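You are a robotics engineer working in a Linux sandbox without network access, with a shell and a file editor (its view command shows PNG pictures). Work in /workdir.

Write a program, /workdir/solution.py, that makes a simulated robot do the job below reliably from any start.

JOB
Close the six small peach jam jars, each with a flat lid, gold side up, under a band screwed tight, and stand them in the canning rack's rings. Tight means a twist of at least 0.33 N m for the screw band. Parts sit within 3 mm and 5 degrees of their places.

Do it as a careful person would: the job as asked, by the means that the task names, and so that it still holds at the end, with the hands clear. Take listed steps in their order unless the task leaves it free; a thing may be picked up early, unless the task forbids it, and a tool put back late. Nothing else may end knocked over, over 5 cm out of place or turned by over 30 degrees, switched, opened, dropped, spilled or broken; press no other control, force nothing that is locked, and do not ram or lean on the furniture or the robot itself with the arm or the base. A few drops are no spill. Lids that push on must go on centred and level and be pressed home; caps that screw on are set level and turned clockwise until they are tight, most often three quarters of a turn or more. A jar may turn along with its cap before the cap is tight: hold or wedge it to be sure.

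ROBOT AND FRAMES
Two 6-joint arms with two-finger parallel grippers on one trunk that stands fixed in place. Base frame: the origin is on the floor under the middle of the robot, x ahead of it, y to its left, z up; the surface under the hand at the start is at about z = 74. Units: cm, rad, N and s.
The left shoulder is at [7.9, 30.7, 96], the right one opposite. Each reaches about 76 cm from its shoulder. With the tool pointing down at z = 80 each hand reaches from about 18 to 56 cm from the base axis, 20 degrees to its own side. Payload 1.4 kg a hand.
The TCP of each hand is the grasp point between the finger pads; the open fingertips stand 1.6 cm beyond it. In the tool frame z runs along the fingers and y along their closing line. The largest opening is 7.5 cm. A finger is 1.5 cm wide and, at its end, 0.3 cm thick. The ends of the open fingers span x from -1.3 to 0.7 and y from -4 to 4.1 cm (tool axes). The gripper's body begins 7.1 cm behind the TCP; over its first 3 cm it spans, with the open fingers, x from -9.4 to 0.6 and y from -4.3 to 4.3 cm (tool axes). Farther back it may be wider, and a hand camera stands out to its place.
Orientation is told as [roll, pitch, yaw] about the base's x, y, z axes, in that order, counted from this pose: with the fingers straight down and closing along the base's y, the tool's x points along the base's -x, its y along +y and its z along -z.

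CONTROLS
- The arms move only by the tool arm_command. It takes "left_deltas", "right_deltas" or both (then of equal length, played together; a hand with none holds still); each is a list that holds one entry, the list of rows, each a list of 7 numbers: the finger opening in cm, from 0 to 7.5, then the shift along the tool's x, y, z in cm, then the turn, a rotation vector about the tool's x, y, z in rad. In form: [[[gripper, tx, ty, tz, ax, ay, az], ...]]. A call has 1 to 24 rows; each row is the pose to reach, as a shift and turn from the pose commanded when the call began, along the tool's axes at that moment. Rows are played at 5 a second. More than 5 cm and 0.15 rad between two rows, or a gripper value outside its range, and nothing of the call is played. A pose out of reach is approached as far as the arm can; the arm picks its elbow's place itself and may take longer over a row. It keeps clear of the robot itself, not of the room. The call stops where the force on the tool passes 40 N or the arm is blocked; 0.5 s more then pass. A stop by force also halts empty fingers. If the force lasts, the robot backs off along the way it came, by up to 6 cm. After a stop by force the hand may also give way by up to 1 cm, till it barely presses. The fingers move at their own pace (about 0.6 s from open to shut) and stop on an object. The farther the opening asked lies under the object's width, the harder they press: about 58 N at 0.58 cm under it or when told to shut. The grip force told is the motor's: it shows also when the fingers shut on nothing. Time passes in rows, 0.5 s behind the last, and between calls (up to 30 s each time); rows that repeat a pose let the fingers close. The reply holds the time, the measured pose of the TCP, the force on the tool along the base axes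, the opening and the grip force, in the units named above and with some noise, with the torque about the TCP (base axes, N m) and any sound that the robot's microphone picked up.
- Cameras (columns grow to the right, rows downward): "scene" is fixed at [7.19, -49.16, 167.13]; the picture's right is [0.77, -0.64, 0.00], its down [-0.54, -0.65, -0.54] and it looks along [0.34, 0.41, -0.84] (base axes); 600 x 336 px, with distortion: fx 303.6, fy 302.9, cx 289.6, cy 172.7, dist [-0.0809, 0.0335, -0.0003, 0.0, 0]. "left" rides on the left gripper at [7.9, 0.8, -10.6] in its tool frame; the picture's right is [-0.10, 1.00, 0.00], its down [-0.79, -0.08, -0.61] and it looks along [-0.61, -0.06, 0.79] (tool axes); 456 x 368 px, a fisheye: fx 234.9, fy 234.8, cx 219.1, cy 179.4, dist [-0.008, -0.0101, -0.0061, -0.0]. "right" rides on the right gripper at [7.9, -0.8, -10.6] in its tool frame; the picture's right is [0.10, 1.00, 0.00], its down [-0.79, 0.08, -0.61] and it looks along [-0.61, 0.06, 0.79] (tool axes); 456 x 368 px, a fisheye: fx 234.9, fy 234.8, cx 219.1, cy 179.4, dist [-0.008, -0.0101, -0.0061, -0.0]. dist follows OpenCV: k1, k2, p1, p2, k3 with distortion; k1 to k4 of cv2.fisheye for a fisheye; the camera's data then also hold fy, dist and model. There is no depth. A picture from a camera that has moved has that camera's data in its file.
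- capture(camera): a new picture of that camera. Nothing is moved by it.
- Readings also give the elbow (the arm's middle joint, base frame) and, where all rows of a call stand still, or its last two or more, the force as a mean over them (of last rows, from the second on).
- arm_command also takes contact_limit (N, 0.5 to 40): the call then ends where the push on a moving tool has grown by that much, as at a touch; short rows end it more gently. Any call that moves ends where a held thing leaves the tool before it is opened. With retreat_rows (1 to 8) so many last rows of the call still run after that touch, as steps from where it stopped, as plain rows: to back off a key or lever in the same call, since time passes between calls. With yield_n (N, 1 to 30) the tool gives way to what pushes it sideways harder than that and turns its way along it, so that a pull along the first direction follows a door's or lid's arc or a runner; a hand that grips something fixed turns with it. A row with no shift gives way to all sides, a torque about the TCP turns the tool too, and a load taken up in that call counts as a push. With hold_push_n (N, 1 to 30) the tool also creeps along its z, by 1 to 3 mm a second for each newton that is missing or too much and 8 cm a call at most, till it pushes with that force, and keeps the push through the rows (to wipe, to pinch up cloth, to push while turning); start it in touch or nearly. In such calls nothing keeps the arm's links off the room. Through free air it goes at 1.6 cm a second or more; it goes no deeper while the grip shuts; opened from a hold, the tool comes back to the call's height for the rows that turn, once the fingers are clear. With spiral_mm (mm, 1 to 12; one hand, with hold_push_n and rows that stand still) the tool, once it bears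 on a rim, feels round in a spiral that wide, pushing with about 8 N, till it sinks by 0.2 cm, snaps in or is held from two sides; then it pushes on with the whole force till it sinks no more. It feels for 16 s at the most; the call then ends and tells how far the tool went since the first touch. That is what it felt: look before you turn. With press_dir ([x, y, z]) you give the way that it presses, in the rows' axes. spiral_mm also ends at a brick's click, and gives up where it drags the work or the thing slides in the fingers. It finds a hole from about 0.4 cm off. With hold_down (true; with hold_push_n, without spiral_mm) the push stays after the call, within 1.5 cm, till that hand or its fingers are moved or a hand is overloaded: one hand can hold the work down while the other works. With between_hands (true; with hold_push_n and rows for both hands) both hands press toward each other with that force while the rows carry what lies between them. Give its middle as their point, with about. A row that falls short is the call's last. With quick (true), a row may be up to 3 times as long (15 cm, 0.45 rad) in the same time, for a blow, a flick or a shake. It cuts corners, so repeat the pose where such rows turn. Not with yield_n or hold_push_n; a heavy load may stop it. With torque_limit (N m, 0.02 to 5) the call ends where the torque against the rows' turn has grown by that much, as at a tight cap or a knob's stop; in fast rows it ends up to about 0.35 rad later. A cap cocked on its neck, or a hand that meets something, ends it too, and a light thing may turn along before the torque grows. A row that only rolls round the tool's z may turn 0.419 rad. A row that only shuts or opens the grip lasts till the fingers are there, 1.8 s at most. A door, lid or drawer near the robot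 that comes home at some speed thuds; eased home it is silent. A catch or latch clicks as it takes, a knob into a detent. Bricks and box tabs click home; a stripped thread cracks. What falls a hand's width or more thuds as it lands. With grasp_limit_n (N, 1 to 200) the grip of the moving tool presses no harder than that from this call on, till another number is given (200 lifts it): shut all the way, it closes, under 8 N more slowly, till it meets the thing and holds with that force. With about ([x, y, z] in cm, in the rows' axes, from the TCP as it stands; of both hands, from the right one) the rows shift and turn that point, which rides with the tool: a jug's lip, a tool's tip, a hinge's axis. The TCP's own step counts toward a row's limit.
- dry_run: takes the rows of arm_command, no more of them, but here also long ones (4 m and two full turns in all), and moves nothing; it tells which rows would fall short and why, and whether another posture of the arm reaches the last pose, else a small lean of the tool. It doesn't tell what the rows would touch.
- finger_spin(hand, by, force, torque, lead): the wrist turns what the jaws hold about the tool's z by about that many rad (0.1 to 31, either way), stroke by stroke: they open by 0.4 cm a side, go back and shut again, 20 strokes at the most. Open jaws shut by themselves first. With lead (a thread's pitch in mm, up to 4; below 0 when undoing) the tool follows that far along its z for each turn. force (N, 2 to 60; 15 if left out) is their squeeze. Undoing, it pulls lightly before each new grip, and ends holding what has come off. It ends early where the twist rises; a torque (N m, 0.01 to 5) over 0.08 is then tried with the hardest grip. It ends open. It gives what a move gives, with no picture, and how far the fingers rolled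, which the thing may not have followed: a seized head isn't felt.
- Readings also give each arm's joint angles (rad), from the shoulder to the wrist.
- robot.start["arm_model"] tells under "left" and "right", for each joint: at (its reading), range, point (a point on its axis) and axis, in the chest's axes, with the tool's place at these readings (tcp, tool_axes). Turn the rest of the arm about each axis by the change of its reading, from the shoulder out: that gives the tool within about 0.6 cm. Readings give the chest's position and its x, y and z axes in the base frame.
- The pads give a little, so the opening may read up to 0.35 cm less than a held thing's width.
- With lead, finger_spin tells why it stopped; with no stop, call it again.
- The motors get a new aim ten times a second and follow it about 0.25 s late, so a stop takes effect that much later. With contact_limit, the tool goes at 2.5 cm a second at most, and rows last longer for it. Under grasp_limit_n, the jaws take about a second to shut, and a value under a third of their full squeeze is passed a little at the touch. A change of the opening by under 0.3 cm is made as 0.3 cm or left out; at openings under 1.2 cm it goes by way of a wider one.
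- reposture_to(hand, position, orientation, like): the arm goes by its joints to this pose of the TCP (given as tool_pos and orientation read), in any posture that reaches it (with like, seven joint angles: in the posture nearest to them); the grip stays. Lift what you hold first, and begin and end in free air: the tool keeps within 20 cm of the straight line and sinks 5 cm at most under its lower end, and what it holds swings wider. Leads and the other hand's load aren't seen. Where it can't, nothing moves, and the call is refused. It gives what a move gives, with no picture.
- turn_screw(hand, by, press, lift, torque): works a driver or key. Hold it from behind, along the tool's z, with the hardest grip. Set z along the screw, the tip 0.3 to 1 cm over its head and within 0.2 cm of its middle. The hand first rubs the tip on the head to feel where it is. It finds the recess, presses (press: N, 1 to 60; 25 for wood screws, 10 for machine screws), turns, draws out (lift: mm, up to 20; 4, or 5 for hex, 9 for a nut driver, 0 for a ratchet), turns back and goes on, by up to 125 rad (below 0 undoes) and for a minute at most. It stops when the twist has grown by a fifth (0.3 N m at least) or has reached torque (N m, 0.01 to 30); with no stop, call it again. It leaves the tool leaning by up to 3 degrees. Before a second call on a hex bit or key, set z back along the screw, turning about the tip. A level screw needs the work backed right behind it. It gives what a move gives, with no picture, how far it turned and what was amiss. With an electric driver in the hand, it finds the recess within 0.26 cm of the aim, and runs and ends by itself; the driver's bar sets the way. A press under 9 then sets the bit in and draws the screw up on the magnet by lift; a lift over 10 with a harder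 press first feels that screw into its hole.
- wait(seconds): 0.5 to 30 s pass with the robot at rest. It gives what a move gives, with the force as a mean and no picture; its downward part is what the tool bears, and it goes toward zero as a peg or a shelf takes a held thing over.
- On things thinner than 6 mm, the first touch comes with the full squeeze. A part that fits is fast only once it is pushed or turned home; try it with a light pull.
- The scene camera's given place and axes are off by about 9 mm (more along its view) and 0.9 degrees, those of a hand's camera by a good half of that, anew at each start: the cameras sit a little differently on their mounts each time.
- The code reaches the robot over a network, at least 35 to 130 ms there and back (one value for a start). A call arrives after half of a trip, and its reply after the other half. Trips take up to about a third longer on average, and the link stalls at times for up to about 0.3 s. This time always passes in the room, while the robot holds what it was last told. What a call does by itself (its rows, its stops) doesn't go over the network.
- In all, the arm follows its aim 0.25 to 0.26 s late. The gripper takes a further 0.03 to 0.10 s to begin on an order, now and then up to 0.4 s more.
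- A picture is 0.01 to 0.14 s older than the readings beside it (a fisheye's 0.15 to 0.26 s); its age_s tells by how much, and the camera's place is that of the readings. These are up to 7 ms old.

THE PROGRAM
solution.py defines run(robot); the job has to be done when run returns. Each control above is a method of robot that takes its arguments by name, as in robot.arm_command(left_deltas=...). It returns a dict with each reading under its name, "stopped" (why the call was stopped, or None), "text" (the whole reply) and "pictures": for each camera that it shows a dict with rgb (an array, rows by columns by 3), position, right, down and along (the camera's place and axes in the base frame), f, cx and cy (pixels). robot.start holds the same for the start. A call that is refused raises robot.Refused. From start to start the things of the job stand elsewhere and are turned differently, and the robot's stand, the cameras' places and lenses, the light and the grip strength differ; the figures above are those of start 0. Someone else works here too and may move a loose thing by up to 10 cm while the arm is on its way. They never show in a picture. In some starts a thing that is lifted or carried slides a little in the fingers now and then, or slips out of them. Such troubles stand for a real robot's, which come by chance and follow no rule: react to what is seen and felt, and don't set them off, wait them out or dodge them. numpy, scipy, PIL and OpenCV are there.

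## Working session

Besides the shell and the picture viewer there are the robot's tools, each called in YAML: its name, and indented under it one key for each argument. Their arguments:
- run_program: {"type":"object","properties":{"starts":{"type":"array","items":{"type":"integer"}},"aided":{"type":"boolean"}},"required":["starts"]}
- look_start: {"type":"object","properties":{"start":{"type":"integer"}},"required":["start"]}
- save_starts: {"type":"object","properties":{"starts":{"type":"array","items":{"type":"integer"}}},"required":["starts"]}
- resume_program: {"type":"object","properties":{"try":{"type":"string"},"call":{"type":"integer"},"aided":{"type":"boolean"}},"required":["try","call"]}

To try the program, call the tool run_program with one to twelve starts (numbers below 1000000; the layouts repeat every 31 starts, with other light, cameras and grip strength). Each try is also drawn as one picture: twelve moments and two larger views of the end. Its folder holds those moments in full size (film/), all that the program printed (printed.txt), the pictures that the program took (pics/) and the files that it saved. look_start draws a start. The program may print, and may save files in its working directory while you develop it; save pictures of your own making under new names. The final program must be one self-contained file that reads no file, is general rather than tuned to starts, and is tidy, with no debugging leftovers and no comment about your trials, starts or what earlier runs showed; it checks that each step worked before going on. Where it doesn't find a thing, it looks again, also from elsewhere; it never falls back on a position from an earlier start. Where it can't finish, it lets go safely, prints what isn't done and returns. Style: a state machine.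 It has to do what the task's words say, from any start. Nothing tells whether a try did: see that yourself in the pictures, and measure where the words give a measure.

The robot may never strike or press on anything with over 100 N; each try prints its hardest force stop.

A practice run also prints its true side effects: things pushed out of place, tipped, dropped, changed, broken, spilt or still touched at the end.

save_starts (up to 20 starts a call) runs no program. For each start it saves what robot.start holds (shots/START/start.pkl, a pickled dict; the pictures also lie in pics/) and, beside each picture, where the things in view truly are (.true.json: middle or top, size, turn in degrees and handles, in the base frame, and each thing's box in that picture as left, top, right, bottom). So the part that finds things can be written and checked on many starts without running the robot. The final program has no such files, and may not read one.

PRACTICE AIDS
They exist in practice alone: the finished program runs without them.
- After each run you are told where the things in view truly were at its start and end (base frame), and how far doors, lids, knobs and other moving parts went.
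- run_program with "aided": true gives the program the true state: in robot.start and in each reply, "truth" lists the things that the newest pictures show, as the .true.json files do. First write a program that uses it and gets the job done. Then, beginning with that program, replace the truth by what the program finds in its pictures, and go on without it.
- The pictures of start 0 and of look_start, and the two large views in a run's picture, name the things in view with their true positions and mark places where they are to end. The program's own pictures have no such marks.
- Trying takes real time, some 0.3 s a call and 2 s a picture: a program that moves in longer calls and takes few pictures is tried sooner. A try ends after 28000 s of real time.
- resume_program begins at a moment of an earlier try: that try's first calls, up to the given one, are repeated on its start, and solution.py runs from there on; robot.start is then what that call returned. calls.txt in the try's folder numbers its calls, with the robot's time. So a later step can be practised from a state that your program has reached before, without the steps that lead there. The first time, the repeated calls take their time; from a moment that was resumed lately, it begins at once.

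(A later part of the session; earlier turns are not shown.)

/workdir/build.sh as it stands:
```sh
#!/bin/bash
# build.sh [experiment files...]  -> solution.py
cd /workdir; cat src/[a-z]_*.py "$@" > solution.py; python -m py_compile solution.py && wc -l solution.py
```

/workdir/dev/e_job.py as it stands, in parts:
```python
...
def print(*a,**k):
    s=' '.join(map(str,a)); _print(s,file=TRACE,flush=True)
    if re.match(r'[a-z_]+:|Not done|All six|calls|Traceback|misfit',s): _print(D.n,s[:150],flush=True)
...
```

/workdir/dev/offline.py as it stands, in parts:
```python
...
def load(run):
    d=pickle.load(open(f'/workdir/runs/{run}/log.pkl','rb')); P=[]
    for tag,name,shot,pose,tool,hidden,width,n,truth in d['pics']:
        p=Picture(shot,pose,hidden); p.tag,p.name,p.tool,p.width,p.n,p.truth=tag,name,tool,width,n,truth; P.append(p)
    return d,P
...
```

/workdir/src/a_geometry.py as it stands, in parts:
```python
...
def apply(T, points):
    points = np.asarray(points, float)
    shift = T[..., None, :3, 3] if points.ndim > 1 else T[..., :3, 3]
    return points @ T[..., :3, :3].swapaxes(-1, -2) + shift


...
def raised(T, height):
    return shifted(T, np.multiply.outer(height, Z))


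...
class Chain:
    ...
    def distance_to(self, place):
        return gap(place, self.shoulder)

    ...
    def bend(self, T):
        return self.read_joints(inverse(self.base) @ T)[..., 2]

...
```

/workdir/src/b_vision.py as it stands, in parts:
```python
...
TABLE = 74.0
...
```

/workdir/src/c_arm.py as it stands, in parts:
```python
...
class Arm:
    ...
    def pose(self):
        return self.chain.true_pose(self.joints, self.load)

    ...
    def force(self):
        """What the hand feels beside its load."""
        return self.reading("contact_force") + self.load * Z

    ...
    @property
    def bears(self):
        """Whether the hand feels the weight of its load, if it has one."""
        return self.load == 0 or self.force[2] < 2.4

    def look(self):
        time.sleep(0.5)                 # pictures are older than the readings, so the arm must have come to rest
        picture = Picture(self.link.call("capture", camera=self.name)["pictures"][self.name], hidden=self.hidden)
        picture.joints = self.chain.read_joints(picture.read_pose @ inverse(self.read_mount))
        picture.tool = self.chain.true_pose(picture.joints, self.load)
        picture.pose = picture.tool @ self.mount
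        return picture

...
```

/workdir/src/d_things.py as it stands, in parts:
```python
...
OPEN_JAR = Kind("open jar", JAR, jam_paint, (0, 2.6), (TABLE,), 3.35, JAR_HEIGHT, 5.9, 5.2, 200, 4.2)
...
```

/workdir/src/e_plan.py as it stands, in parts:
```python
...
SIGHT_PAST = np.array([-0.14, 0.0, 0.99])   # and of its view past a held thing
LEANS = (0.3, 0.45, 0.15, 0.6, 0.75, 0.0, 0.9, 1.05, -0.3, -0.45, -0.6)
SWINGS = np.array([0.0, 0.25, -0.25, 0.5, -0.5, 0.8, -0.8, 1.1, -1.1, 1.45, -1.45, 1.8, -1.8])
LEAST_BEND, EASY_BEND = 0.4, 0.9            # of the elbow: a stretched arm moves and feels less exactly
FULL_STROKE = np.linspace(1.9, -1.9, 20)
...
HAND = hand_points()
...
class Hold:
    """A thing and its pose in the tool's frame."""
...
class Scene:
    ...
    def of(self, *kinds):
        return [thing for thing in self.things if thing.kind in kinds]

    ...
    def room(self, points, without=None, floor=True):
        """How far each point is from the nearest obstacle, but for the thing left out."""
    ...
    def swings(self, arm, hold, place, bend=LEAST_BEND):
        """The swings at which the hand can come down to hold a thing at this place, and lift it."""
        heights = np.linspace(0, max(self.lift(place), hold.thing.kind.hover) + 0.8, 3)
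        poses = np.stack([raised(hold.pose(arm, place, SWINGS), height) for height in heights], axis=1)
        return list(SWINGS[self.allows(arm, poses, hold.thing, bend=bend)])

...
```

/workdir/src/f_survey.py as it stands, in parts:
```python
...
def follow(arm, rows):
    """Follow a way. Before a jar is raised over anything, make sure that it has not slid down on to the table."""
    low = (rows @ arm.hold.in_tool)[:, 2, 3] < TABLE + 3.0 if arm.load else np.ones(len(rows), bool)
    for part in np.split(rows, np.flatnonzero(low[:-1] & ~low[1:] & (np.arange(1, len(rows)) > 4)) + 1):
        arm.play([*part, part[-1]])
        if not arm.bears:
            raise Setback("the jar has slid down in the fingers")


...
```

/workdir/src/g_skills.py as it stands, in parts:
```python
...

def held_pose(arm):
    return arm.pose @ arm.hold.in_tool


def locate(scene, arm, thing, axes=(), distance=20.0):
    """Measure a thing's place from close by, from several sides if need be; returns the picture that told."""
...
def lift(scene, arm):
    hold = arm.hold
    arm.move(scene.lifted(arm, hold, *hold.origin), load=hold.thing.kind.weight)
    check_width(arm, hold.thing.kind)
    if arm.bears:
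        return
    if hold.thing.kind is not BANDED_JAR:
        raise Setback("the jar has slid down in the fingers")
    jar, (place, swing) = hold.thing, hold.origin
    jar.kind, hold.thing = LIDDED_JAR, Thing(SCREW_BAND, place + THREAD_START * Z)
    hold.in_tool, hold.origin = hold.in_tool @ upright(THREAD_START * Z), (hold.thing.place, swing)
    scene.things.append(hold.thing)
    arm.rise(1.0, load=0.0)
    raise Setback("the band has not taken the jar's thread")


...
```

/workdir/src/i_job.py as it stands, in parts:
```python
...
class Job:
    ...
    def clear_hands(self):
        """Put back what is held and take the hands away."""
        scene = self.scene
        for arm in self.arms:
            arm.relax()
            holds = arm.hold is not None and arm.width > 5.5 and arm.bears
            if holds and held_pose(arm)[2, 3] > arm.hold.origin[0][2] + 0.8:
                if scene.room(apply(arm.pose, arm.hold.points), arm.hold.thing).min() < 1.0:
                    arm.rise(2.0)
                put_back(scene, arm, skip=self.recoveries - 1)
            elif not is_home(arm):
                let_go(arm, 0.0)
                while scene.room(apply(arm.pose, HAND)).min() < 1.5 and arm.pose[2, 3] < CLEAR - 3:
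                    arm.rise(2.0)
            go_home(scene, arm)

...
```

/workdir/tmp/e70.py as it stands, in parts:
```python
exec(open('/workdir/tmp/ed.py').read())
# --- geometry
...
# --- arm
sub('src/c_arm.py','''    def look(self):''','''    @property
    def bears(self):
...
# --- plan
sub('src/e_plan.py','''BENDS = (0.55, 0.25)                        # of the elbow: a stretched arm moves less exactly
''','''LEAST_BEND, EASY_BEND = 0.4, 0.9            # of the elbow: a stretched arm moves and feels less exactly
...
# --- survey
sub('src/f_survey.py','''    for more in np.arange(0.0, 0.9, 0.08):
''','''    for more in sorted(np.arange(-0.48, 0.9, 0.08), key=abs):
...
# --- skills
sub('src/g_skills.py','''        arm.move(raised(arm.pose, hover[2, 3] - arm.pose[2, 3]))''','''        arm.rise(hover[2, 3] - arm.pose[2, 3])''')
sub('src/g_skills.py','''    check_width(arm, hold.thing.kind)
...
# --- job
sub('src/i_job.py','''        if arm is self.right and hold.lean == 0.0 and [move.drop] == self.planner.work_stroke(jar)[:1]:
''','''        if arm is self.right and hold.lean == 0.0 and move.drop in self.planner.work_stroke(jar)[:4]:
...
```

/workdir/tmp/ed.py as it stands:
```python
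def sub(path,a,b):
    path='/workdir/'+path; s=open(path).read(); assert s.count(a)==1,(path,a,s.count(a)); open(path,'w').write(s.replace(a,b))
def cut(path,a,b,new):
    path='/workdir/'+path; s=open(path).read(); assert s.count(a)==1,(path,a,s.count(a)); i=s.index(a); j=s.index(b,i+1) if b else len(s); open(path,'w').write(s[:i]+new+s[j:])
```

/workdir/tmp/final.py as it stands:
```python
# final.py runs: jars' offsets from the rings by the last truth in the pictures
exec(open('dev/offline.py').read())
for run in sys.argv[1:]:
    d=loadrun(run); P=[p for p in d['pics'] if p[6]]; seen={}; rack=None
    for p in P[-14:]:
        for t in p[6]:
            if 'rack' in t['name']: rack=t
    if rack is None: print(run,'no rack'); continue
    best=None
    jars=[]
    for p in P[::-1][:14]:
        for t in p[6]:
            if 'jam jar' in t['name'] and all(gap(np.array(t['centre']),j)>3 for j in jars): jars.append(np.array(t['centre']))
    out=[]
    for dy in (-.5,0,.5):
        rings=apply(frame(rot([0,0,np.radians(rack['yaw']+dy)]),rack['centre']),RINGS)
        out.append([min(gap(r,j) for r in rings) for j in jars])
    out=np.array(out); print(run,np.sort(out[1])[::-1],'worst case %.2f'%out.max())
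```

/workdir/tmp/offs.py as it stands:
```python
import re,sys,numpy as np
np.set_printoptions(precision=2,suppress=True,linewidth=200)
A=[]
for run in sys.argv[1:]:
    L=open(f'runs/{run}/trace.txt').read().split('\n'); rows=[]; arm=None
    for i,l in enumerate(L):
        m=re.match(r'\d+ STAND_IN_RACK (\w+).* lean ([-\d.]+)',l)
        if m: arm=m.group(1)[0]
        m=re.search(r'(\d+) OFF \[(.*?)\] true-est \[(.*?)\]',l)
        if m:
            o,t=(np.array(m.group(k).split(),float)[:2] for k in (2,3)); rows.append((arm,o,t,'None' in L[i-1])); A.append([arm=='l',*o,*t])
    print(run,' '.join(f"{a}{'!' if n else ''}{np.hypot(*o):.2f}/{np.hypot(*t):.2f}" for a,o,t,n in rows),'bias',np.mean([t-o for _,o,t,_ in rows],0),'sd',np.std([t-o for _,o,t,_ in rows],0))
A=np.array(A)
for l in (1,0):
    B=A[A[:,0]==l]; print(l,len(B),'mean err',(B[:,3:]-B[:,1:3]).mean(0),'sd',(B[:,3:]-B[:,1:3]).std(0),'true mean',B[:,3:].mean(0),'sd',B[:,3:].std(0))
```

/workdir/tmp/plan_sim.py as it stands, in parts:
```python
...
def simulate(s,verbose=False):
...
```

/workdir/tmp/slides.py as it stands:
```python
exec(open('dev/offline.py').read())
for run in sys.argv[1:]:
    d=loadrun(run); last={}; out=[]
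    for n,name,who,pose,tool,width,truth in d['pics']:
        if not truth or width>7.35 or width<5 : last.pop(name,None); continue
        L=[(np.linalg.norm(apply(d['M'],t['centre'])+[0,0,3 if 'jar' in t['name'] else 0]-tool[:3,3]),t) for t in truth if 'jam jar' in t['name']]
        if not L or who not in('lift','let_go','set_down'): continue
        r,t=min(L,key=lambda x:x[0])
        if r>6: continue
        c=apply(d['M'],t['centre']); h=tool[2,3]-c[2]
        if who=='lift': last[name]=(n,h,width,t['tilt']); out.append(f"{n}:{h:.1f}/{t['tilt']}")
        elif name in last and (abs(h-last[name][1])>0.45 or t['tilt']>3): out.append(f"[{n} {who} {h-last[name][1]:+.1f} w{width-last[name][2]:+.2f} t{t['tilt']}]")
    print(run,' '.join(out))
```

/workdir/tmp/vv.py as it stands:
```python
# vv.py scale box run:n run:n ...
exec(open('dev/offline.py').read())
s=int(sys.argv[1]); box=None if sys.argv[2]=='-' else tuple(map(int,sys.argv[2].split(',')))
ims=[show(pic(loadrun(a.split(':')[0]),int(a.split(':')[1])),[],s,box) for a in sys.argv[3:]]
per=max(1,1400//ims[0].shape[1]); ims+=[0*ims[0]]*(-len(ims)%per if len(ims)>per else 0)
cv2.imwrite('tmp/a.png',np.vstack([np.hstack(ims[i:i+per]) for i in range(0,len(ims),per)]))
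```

```bash
cd /workdir; cat > tmp/e71.py <<'E'
exec(open('/workdir/tmp/ed.py').read())
cut('src/c_arm.py','    def bears(self):','    def look(self)','''    def held_pose(self):
        return self.pose @ self.hold.in_tool

    @property
    def unburdened(self):
        """Whether a lifted jar still stands on something, as its missing weight tells."""
        return self.load > 0 and self.force[2] > 2.4 and self.held_pose[2, 3] < TABLE + 5.5

''')
sub('src/g_skills.py','''def held_pose(arm):
    return arm.pose @ arm.hold.in_tool


''','')
sub('src/f_survey.py','if not arm.bears:','if arm.unburdened:')
sub('src/g_skills.py','if arm.bears:','if not arm.unburdened:')
sub('src/i_job.py','and arm.bears','and not arm.unburdened')
import re,glob
for f in glob.glob('/workdir/src/*.py')+['/workdir/dev/e_job.py']:
    s=open(f).read(); t=re.sub(r'held_pose\((\w+)\)',lambda m: m.group(0) if m.group(1)=='self' else m.group(1)+'.held_pose',s)
    if t!=s: open(f,'w').write(t)
E
python3 tmp/e71.py; grep -n "held_pose" src/* dev/e_job.py | cut -c1-140 | head -30; time python3 tmp/plan_sim.py v 0 1 2 3 5 6 8 10 12 14 19 | cut -c1-170 | head -90
```

```text
src/c_arm.py:75:    def held_pose(self):
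src/c_arm.py:81:        return self.load > 0 and self.force[2] > 2.4 and self.held_pose[2, 3] < TABLE + 5.5
src/g_skills.py:135:        if gap(arm.held_pose[:3, 3], place) < within:
src/g_skills.py:137:    hold.thing.place, hold.thing.off = np.r_[arm.held_pose[:2, 3], place[2]], None
src/g_skills.py:186:    return arm.held_pose[2, 3]
src/g_skills.py:240:    poses = along_thread(arm, arm.held_pose[:3, 3], swings)
src/g_skills.py:286:    poses = along_thread(turner, turner.held_pose[:3, 3], np.arange(stroke[0], stroke[-1] - 0.05, -0.03))
src/i_job.py:159:        hold.in_tool = hold.in_tool @ upright((self.jar.place[2] - arm.held_pose[2, 3]) * Z)
src/i_job.py:160:        hold.origin = arm.held_pose[:3, 3], stroke[-1]
src/i_job.py:199:            if holds and arm.held_pose[2, 3] > arm.hold.origin[0][2] + 0.8:
dev/e_job.py:56:        p=arm.held_pose[:3,3]; ring=D.job.scene.ring_at(p); print(f'   {D.n} release {p}','' if ring is None else f'ring{p-r
dev/e_job.py:68:for n in ('grasp','lift','lay_lid','press_down','turn_band','twist_band','hover_over'): traced(n,lambda a,r:f"{'' if r is No
0 True 2s 
  J l0.30 37,29/0>30,3/0 | L r0.00/0 | B r0.00 32,-40/0/1.9 | T20 34,-26,86/20 | R r0.60/0/0 | 
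  J l0.30 50,27/0>30,3/0 | L r0.00/0 | B r0.00 32,-17/0/1.9 | T20 34,-26,86/20 | R l0.45/0/0 | 
  J l0.60 62,30/0>30,-17/0 | L r0.00/0 | B r0.00 32,-6/0/1.9 | T20 34,-26,86/20 | R l0.60/0/0 | 
  J l0.30 44,57/0>30,-10/0 | L r0.15/0 | B r0.00 34,12/1.8/1.9 | T20 34,-26,86/20 | R l0.30/0/0 | 
  J l1.05 73,40/0>30,-10/0 | L r0.15/0 | Bshift l0.45 52,41/0>30,4/0 | B r0.00 30,4/0/1.9 | T20 34,-26,86/20 | R l0.30/0/0 | 
  J l0.75 61,52/0>30,-10/0 | L r0.30/0 | Bshift l0.00 31,57/0>30,4/0.25 | B r0.00 30,4/0/1.9 | T20 34,-26,86/20 | R r0.30/0/0 | FINISH
1 True 2s 
  J l0.60 35,18/0>39,-16/0 | L r0.15/0 | B r0.00 36,-24/-1.45/1.9 | T20 36,-24,86/20 | R l0.60/0/0 | 
  J l0.75 52,38/0>35,-22/0 | L r0.30/0 | B r0.00 36,-8/0/1.9 | T20 34,-26,86/20 | R l0.75/0/0 | 
  J l0.60 62,38/0>35,-19/0 | L r0.30/0 | B r0.00 38,2/0/1.9 | T20 34,-26,86/20 | R l0.75/0/0 | 
  J l0.45 56,50/0>35,-6/0 | L r0.60/0 | Bshift l0.00 36,34/0>35,8/0.25 | B r0.00 35,8/0.25/1.9 | T20 34,-26,86/20 | R l0.30/0/0 | 
  J l0.60 48,68/0>35,-6/0 | L r0.60/0 | Bshift l0.00 43,49/0>35,8/0.25 | B r0.00 35,8/0.25/1.9 | T20 34,-26,86/20 | R l0.30/0/0 | 
  J l1.05 63,65/0>35,-6/0 | L r0.75/0 | Bshift l0.30 38,66/0>35,8/0.25 | B r0.00 35,8/0.25/1.9 | T20 34,-26,86/20 | R l0.45/0/0 | FINISH
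2 True 2s 
  J l0.45 40,33/0>33,-16/0 | L r0.00/0 | B r0.00 30,-26/-1.1/1.9 | T20 34,-26,86/20 | R l0.45/0/0 | 
  J l0.45 51,36/0>29,-19/0 | L r0.00/0 | B r0.00 32,-6/0/1.9 | T20 34,-26,86/20 | R l0.60/0/0 | 
  J l0.60 61,34/0>29,-10/0 | L r0.15/0 | Bshift r0.90 69,-34/0.5>34,-0/-1.45 | B r0.00 34,-0/0/1.9 | T20 34,-26,86/20 | R l0.30/0/0 | 
  J l0.30 48,48/0>29,-10/0 | L r0.30/0 | Bshift l0.00 29,32/0>29,1/1.45 | B r0.00 29,1/0/1.9 | T20 34,-26,86/20 | R l0.30/0/0 | 
  J l0.30 42,60/0>29,-10/0 | L r0.45/0 | Bshift l0.30 34,43/0>29,1/-0.5 | B r0.00 29,1/0/1.9 | T20 34,-26,86/20 | R l0.30/0/0 | 
  J l0.75 61,57/0>29,-10/0 | L r0.60/0 | Bshift l0.30 30,54/0>29,1/-0.5 | B r0.00 29,1/0/1.9 | T20 34,-26,86/20 | R l0.30/0/0 | FINISH
3 True 2s 
  J l0.75 64,20/0>31,-7/0 | L r0.00/0 | B r0.00 31,-19/0/1.9 | T20 34,-26,86/20 | R l0.30/0/0 | 
  J l0.45 52,32/0>31,-17/0 | L r0.00/0 | B r0.00 35,-39/0/1.9 | T20 34,-26,86/20 | R l0.45/0/0 | 
  J l0.60 63,32/0>31,-17/0 | L r0.15/0 | B r0.00 31,6/0/1.9 | T20 34,-26,86/20 | R r0.60/0.25/0 | 
  J l0.45 53,45/0>31,-17/0 | L r0.45/0 | Bshift l0.00 33,25/0>31,0/0 | B r0.00 31,0/0/1.9 | T20 34,-26,86/20 | R l0.45/0/0 | 
  J l0.60 53,61/0>31,-17/0 | L r0.45/0 | Bshift l0.00 35,36/0>31,0/0 | B r0.00 31,0/0/1.9 | T20 34,-26,86/20 | R l0.45/0/0 | 
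  J l1.05 72,48/0>31,-17/0 | L r0.60/0 | Bshift l0.00 34,59/0>31,0/0 | B r0.00 31,0/0/1.9 | T20 34,-26,86/20 | R r0.30/0/0 | FINISH
5 True 2s 
  J l0.30 31,17/0>30,5/0 | L r0.15/0 | B r0.00 31,-37/0/1.9 | T20 34,-26,86/20 | R l0.30/0/0 | 
  J l0.30 49,31/0>30,5/0 | L r0.15/0 | B r0.00 31,-22/0/1.9 | T20 34,-26,86/20 | R r0.60/0/0 | 
  J l0.60 64,19/0>30,5/0 | L r0.15/0 | B r0.00 31,-8/-0.25/1.9 | T20 34,-26,86/20 | R l0.45/0/0 | 
  J l0.60 64,34/0>30,-9/0 | L r0.30/0 | Bshift l0.00 32,29/0>30,5/0.25 | B r0.00 30,5/0/1.9 | T20 34,-26,86/20 | R l0.30/0/0 | 
  J l0.30 52,44/0>30,-9/0 | L r0.30/0 | Bshift l0.00 35,39/0>30,5/0.25 | B r0.00 30,5/0/1.9 | T20 34,-26,86/20 | R l0.30/0/0 | 
  J l1.05 65,60/0>30,-9/0 | L r0.30/0 | Bshift l0.60 54,62/0>30,5/-0.25 | B r0.00 30,5/0.25/1.9 | T20 34,-26,86/20 | R r0.30/0/0 | FINISH
6 True 2s 
  J l0.30 20,24/0.25>26,-0/-0.5 | L r0.00/0 | B r0.00 28,-23/0/1.9 | T20 34,-26,86/20 | R l0.30/0/0 | 
  J l0.60 25,38/1.45>27,-23/0 | L r0.00/0 | B r0.00 28,-9/0/1.9 | T20 34,-26,86/20 | R l0.60/0/0 | 
  J l0.30 41,43/0>27,-11/0 | L r0.00/0 | Bshift l0.30 23,9/0>27,-0/1.1 | B r0.00 27,-0/0/1.9 | T20 34,-26,86/20 | R l0.30/0/0 | 
  J l0.30 36,53/0>27,-11/0 | L r0.15/0 | Bshift l0.30 22,53/-0.25>27,-0/1.1 | B r0.00 27,-0/0/1.9 | T20 34,-26,86/20 | R l0.30/0/0 | 
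  J l0.30 35,67/0>27,-11/0 | L r0.30/0 | Bshift l0.30 52,46/-0.25>27,-0/-0.25 | B r0.00 27,-0/0/1.9 | T20 34,-26,86/20 | R l0.30/0/0 | 
  J l0.75 58,60/0>27,-11/-0.25 | L r0.45/0 | Bshift l0.30 19,68/-1.1>27,-0/1.1 | B r0.00 27,-0/0/1.9 | T20 34,-26,86/20 | R l0.30/0/0 | FINISH
8 True 2s 
  J r0.90 48,20/0>33,-34/-0.5 | L r0.00/0 | B r0.00 38,-26/0/1.9 | T20 34,-26,86/20 | R r0.75/-0.5/0 | 
  J l0.90 62,20/0>33,-28/0 | L r0.15/0 | B r0.00 37,-43/0/1.9 | T20 34,-26,86/20 | R r0.60/0/0 | 
  J l0.90 51,37/0>33,-28/0 | L r0.45/0 | B r0.00 39,-16/0/1.9 | T20 34,-26,86/20 | R r0.45/0/0 | 
  J l0.75 66,33/0>33,-16/0 | L r0.45/0 | Bshift l0.90 36,30/-0.25>33,-30/0.25 | B r0.00 33,-30/0/1.9 | T20 34,-26,86/20 | R r0.30/0/0 | 
  J l0.45 51,57/0>33,-16/0 | L r0.60/0 | Bshift l0.90 38,43/0>33,-30/0.25 | B r0.00 33,-30/0/1.9 | T20 34,-26,86/20 | R r0.30/0/0 | 
  J l1.05 72,44/0>33,-16/0 | L r0.75/0 | Bshift l0.90 40,60/0>33,-30/0.25 | B r0.00 33,-30/0/1.9 | T20 34,-26,86/20 | R r0.30/0/0 | FINISH
10 True 2s 
  J l0.30 45,27/0>37,-7/0 | L r0.00/0 | B r0.00 28,-20/0.25/1.9 | T20 34,-26,86/20 | R l0.30/0/0 | 
  J l0.60 42,37/0>26,-22/0 | L r0.00/0 | B r0.00 26,-8/0/1.9 | T20 34,-26,86/20 | R l0.60/0/0 | 
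  J l0.60 62,29/0>29,-10/0 | L r0.00/0 | B r0.00 47,-8/-0.8/1.9 | T20 34,-26,86/20 | R l0.30/0/0 | 
  J l0.30 51,40/0>29,-10/0 | L r0.15/0 | Bshift l0.60 32,24/-0.25>27,-23/0 | B r0.00 27,-23/0/1.9 | T20 34,-26,86/20 | R l0.30/0/0 | 
  J l0.30 45,53/0>29,-10/0 | L r0.15/0 | Bshift l0.60 30,35/0.8>27,-23/0 | B r0.00 27,-23/0/1.9 | T20 34,-26,86/20 | R l0.30/0/0 | 
  J l0.75 65,48/0>29,-10/0 | L r0.30/0 | Bshift l0.60 31,54/0>27,-23/0 | B r0.00 27,-23/0/1.9 | T20 34,-26,86/20 | R l0.30/0/0 | FINISH
12 True 2s 
  J l0.30 28,21/0>27,-3/0 | L r0.00/0 | B r0.00 30,-14/-0.25/1.9 | T20 34,-26,86/20 | R l0.45/0/0 | 
  J r1.05 63,3/0.25>28,-10/0.5 | L r0.15/0 | B r0.00 35,-32/0/1.9 | T20 34,-26,86/20 | R r0.60/0.25/0 | 
  J l0.30 41,31/0>28,-10/0 | L r0.30/0 | B r0.00 38,-51/0/1.9 | T20 34,-26,86/20 | R r0.45/0/0 | 
  J l0.30 42,42/0>28,-10/0 | L r0.45/0 | B r0.00 30,9/0/1.9 | T20 34,-26,86/20 | R l0.30/0/0 | 
  J l0.45 54,43/0>28,-10/0 | L r0.45/0 | Bshift l0.00 29,32/0>28,4/0.25 | B r0.00 28,4/0.25/1.9 | T20 34,-26,86/20 | R r0.30/0/0 | 
  J l0.90 66,48/0>28,-10/0 | L r0.60/0 | Bshift l0.00 29,43/0>28,4/0.25 | B r0.00 28,4/0.25/1.9 | T20 34,-26,86/20 | R r0.30/0/0 | FINISH
14 True 8s 
  J l0.30 32,47/0>26,7/0 | L r0.15/0 | Bshift r0.30 21,-31/0>57,-29/-1.8 | B r0.00 57,-29/1.8/1.9 | T20 34,-26,86/20 | R l0.30/0/0 | 
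  J l0.30 48,44/0>26,7/0 | L l0.30/0 | Bshift r0.45 19,-22/0>57,-29/-1.8 | B r0.00 57,-29/1.8/1.9 | T20 34,-26,86/20 | R l0.30/0/0 | 
  J l0.30 38,59/0>26,7/0 | L r0.15/0 | Bshift r0.60 59,-8/0>57,-29/0 | B r0.00 57,-29/1.8/1.9 | T20 34,-26,86/20 | R l0.30/0/0 | 
  J l0.75 62,50/0>26,7/-0.25 | L l0.00/0 | Bshift l0.30 22,35/0>21,-7/1.1 | Bshift r0.30 21,-7/-0.8>57,-29/-1.8 | B r0.00 57,-29/1.8/1.9 | T20 34,-26,86/20 | R l0.30/0/0 
  J l0.30 33,71/0>26,7/0 | L r0.15/0 | Bshift l0.30 21,70/-1.45>21,-7/1.1 | Bshift r0.30 21,-7/-0.8>57,-29/-1.8 | B r0.00 57,-29/1.8/1.9 | T20 34,-26,86/20 | R l0.30/0/0 
  J l0.60 48,66/0>26,7/-0.25 | L l0.30/0 | B l0.30 22,48/0/0.0 | T20 34,-26,86/20 | R l0.30/0/0 | FINISH
19 True 2s 
  J l0.90 47,14/0>32,-28/0 | L r0.30/0 | B r0.00 36,-39/0/1.9 | T20 34,-30,86/20 | R l0.90/0/0 | 
  J r0.90 33,30/0>35,-33/-0.5 | L r0.30/0 | B r0.00 37,-19/0/1.9 | T20 34,-30,86/20 | R r0.45/0/0 | 
  J l0.60 50,35/0>32,-21/0 | L r0.45/0 | B r0.00 36,-50/0/1.9 | T20 34,-26,88/20 | R r0.45/0/0 | 
  J l0.75 67,28/0>32,-21/0 | L r0.60/0 | Bshift l0.00 34,17/0>32,15/0 | B r0.00 32,15/1.8/1.9 | T20 34,-26,88/20 | R r0.30/0/0 | 
  J l0.60 56,47/0>32,-21/0 | L r0.75/0.25 | Bshift l0.45 58,16/0>32,13/0 | B r0.00 32,13/1.45/1.9 | T20 34,-26,88/20 | R r0.30/0/0 | GIVE_UP
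real	0m28.224s
user	0m28.301s
sys	0m0.104s
```

```bash
cd /workdir; cat > tmp/t63.py <<'E'
__name__='x'
exec(open('tmp/plan_sim.py').read())
J=simulate(19); sc=J.scene
for j in sc.of(OPEN_JAR):
    print(j.place,J.left.chain.distance_to(j.place))
    for lean in (0.75,0.9,1.05,1.2,1.3):
        h=Hold(j,lean); print(lean,J.left.chain.bend(h.pose(J.left,j.place,0.0)),J.left.chain.bend(raised(h.pose(J.left,j.place,0.0),6)),sc.swings(J.left,h,j.place,0.1), sc.room(apply(h.pose(J.left,j.place,0.0),HAND),j).min())
import glob
for f in sorted(glob.glob('shots/*/*/*scene*.true.json')+glob.glob('shots/*/*scene*.true.json'),key=lambda f:int(f.split('/')[1])):
    T=json.load(open(f)); T=T if isinstance(T,list) else T.get('things',T)
    r=[np.hypot(t['centre'][0]-6,t['centre'][1]-30) for t in T if 'jam jar' in t['name']]; l=[np.hypot(t['centre'][0]-6,t['centre'][1]+30) for t in T if 'lid' in t['name']]
    print(f.split('/')[1],'%.0f %.0f'%(max(r),max(l or [0])),end='; ')
E
python3 tmp/t63.py | cut -c1-600 | tail -8
```

```text
  J l0.60 56,47/0>32,-21/0 | L r0.75/0.25 | Bshift l0.45 58,16/0>32,13/0 | B r0.00 32,13/1.45/1.9 | T20 34,-26,88/20 | R r0.30/0/0 | GIVE_UP
[77.57 36.26 74.  ] 71.83185953238981
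0.75 0.0 0.0 [] 5.900000000000006
0.9 0.0 0.0 [] 5.900000000000006
1.05 0.4612010209641984 0.3737869348050838 [np.float64(0.0), np.float64(0.25), np.float64(-0.25)] 4.219700802231557
1.2 0.7387555157964936 0.7281034361525706 [np.float64(0.0), np.float64(0.25), np.float64(-0.25), np.float64(0.5), np.float64(-0.5)] 1.9582824275073563
1.3 0.8403119807987102 0.8580985515137939 [] 0.4967838969192968
0 67 48; 1 67 61; 2 63 56; 3 68 56; 4 68 59; 5 66 50; 6 60 51; 7 55 43; 8 68 61; 9 70 54; 10 62 49; 11 65 51; 12 64 58; 13 55 44; 14 60 45; 15 71 58; 16 61 50; 17 63 57; 18 58 41; 19 72 62; 
```

```bash
cd /workdir; python3 - <<'E'
exec(open('/workdir/tmp/ed.py').read())
sub('src/e_plan.py','0.9, 1.05, -0.3','0.9, 1.05, 1.2, -0.3')
sub('src/e_plan.py','LEAST_BEND, EASY_BEND = 0.4, 0.9','LEAST_BEND, EASY_BEND = 0.3, 0.9')
E
python3 tmp/plan_sim.py v 19 | tail -2 | cut -c1-200;  python3 tmp/plan_sim.py q 0 1 2 3 5 6 8 10 12 14; cat tmp/fake.py | head -60; time python3 tmp/fake.py 0 14 19 | tail
```

```text
  J l0.60 56,47/0>32,-21/0 | L r0.75/0.25 | Bshift l0.45 58,16/0>32,13/0 | B r0.00 32,13/1.45/1.9 | T20 34,-26,88/20 | R r0.30/0/0 | 
  J l1.20 78,36/0>32,-21/0.25 | L r0.75/0.25 | Bshift l0.00 37,41/0>32,19/0 | Bshift r0.45 32,19/0>32,-35/-0.25 | B r0.00 32,-35/0/1.9 | T20 34,-26,88/20 | R r0.30/0/0 | FINISH
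0 True 2s FINISH 33
1 True 2s FINISH 34
2 True 2s FINISH 35
3 True 2s FINISH 34
5 True 2s FINISH 34
6 True 2s FINISH 35
8 True 2s FINISH 34
10 True 2s FINISH 34
12 True 2s FINISH 33
14 True 7s FINISH 38
# kinematic stand-in for the robot, to catch plain bugs: perfect arms, no pictures
exec(open('tmp/plan_sim.py').read().split("if __name__")[0])
def fake(s):
    J,_=job_of(s); link=J.left.link; N=[0]; g=globals()
    def call(control,**kw):
        N[0]+=1
        for a in J.arms:
            if f'{a.name}_deltas' in kw:
                rows=np.array(kw[f'{a.name}_deltas'][0]); assert 1<=len(rows)<=24
                Ts=frame(Rotation.from_rotvec(rows[:,4:]).as_matrix(),rows[:,1:4]); P=np.vstack([np.eye(4)[None],Ts]); D=inverse(P[:-1])@P[1:]
                st,tu=np.linalg.norm(D[:,:3,3],axis=1).max(),np.linalg.norm(rotvec(D[:,:3,:3]),axis=1).max()
                if st>4.9 or tu>0.148: print('BIG ROW',st,tu,sys._getframe(3).f_code.co_name,sys._getframe(4).f_code.co_name)
                a.cmd=getattr(a,'cmd',a.read_pose)@Ts[-1]; q=a.chain.read_joints(a.cmd); q0=q
                for _ in range(4): q=q0+a.load*a.chain.levers(q)[1]/STIFFNESS
                T=a.chain.read_pose(q) if a.aim is None and sys._getframe(3).f_code.co_name not in('press_down','turn_band') else a.read_pose
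                if sys._getframe(3).f_code.co_name=='turn_band': T=a.chain.read_pose(a.chain.true_joints(sys._getframe(2).f_locals['poses'][-1]))
                link.reply[a.name+'_tool_pos']=T[:3,3]; link.reply[a.name+'_orientation']=Rotation.from_matrix(T[:3,:3]@TOOL_DOWN).as_euler('xyz'); link.reply[a.name+'_contact_force']=[0,0,-a.load]
                link.reply[a.name+'_finger_gap']=7.5 if rows[-1,0] else 6.85; link.reply[a.name+'_wrist_torque']=[0,0,1 if a.name=='right' else -1]
        return {'stopped':'torque' if 'torque_limit' in kw else None,'text':''}
    link.call=call
    class Pic: pass
    def look(a): N[0]+=1; p=Pic(); p.tool=a.pose; p.pose=a.pose@a.mount; return p
    Arm.look=look
    g.update(fit_shape=lambda p,sh,start,*a,**k:Fit(start,1,1),paint_share=lambda *a:1,find_jam=lambda p,x:x,rack_holes=lambda p:[],rack_shift=lambda *a:None,find_ledge=lambda p:J.scene.ledge,sight_things=lambda p:[],calibrate_arms=lambda sc,a:sc.rack,find_things=lambda *a:[Thing(CLOSED_JAR if t.kind is BANDED_JAR else t.kind,t.place.copy()) for t in J.scene.things])
    t=time.time(); J.run(); print(s,'calls',N[0],'%.0fs'%(time.time()-t))
for s in sys.argv[1:]: fake(int(s))
All six jars are closed tight and stand in the rack.
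0 calls 804 5s
All six jars are closed tight and stand in the rack.
14 calls 921 11s
All six jars are closed tight and stand in the rack.
19 calls 843 8s
real	0m23.399s
user	0m23.104s
sys	0m0.488s
```

```bash
cd /workdir; echo '{"cache":false,"extra":true,"max_calls":1900,"max_setbacks":5}' > dev/cfg.json; ./build.sh dev/e_job.py; tar czf bak/$(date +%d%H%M).tgz src dev tmp/*.py
```

```text
2218 solution.py
```

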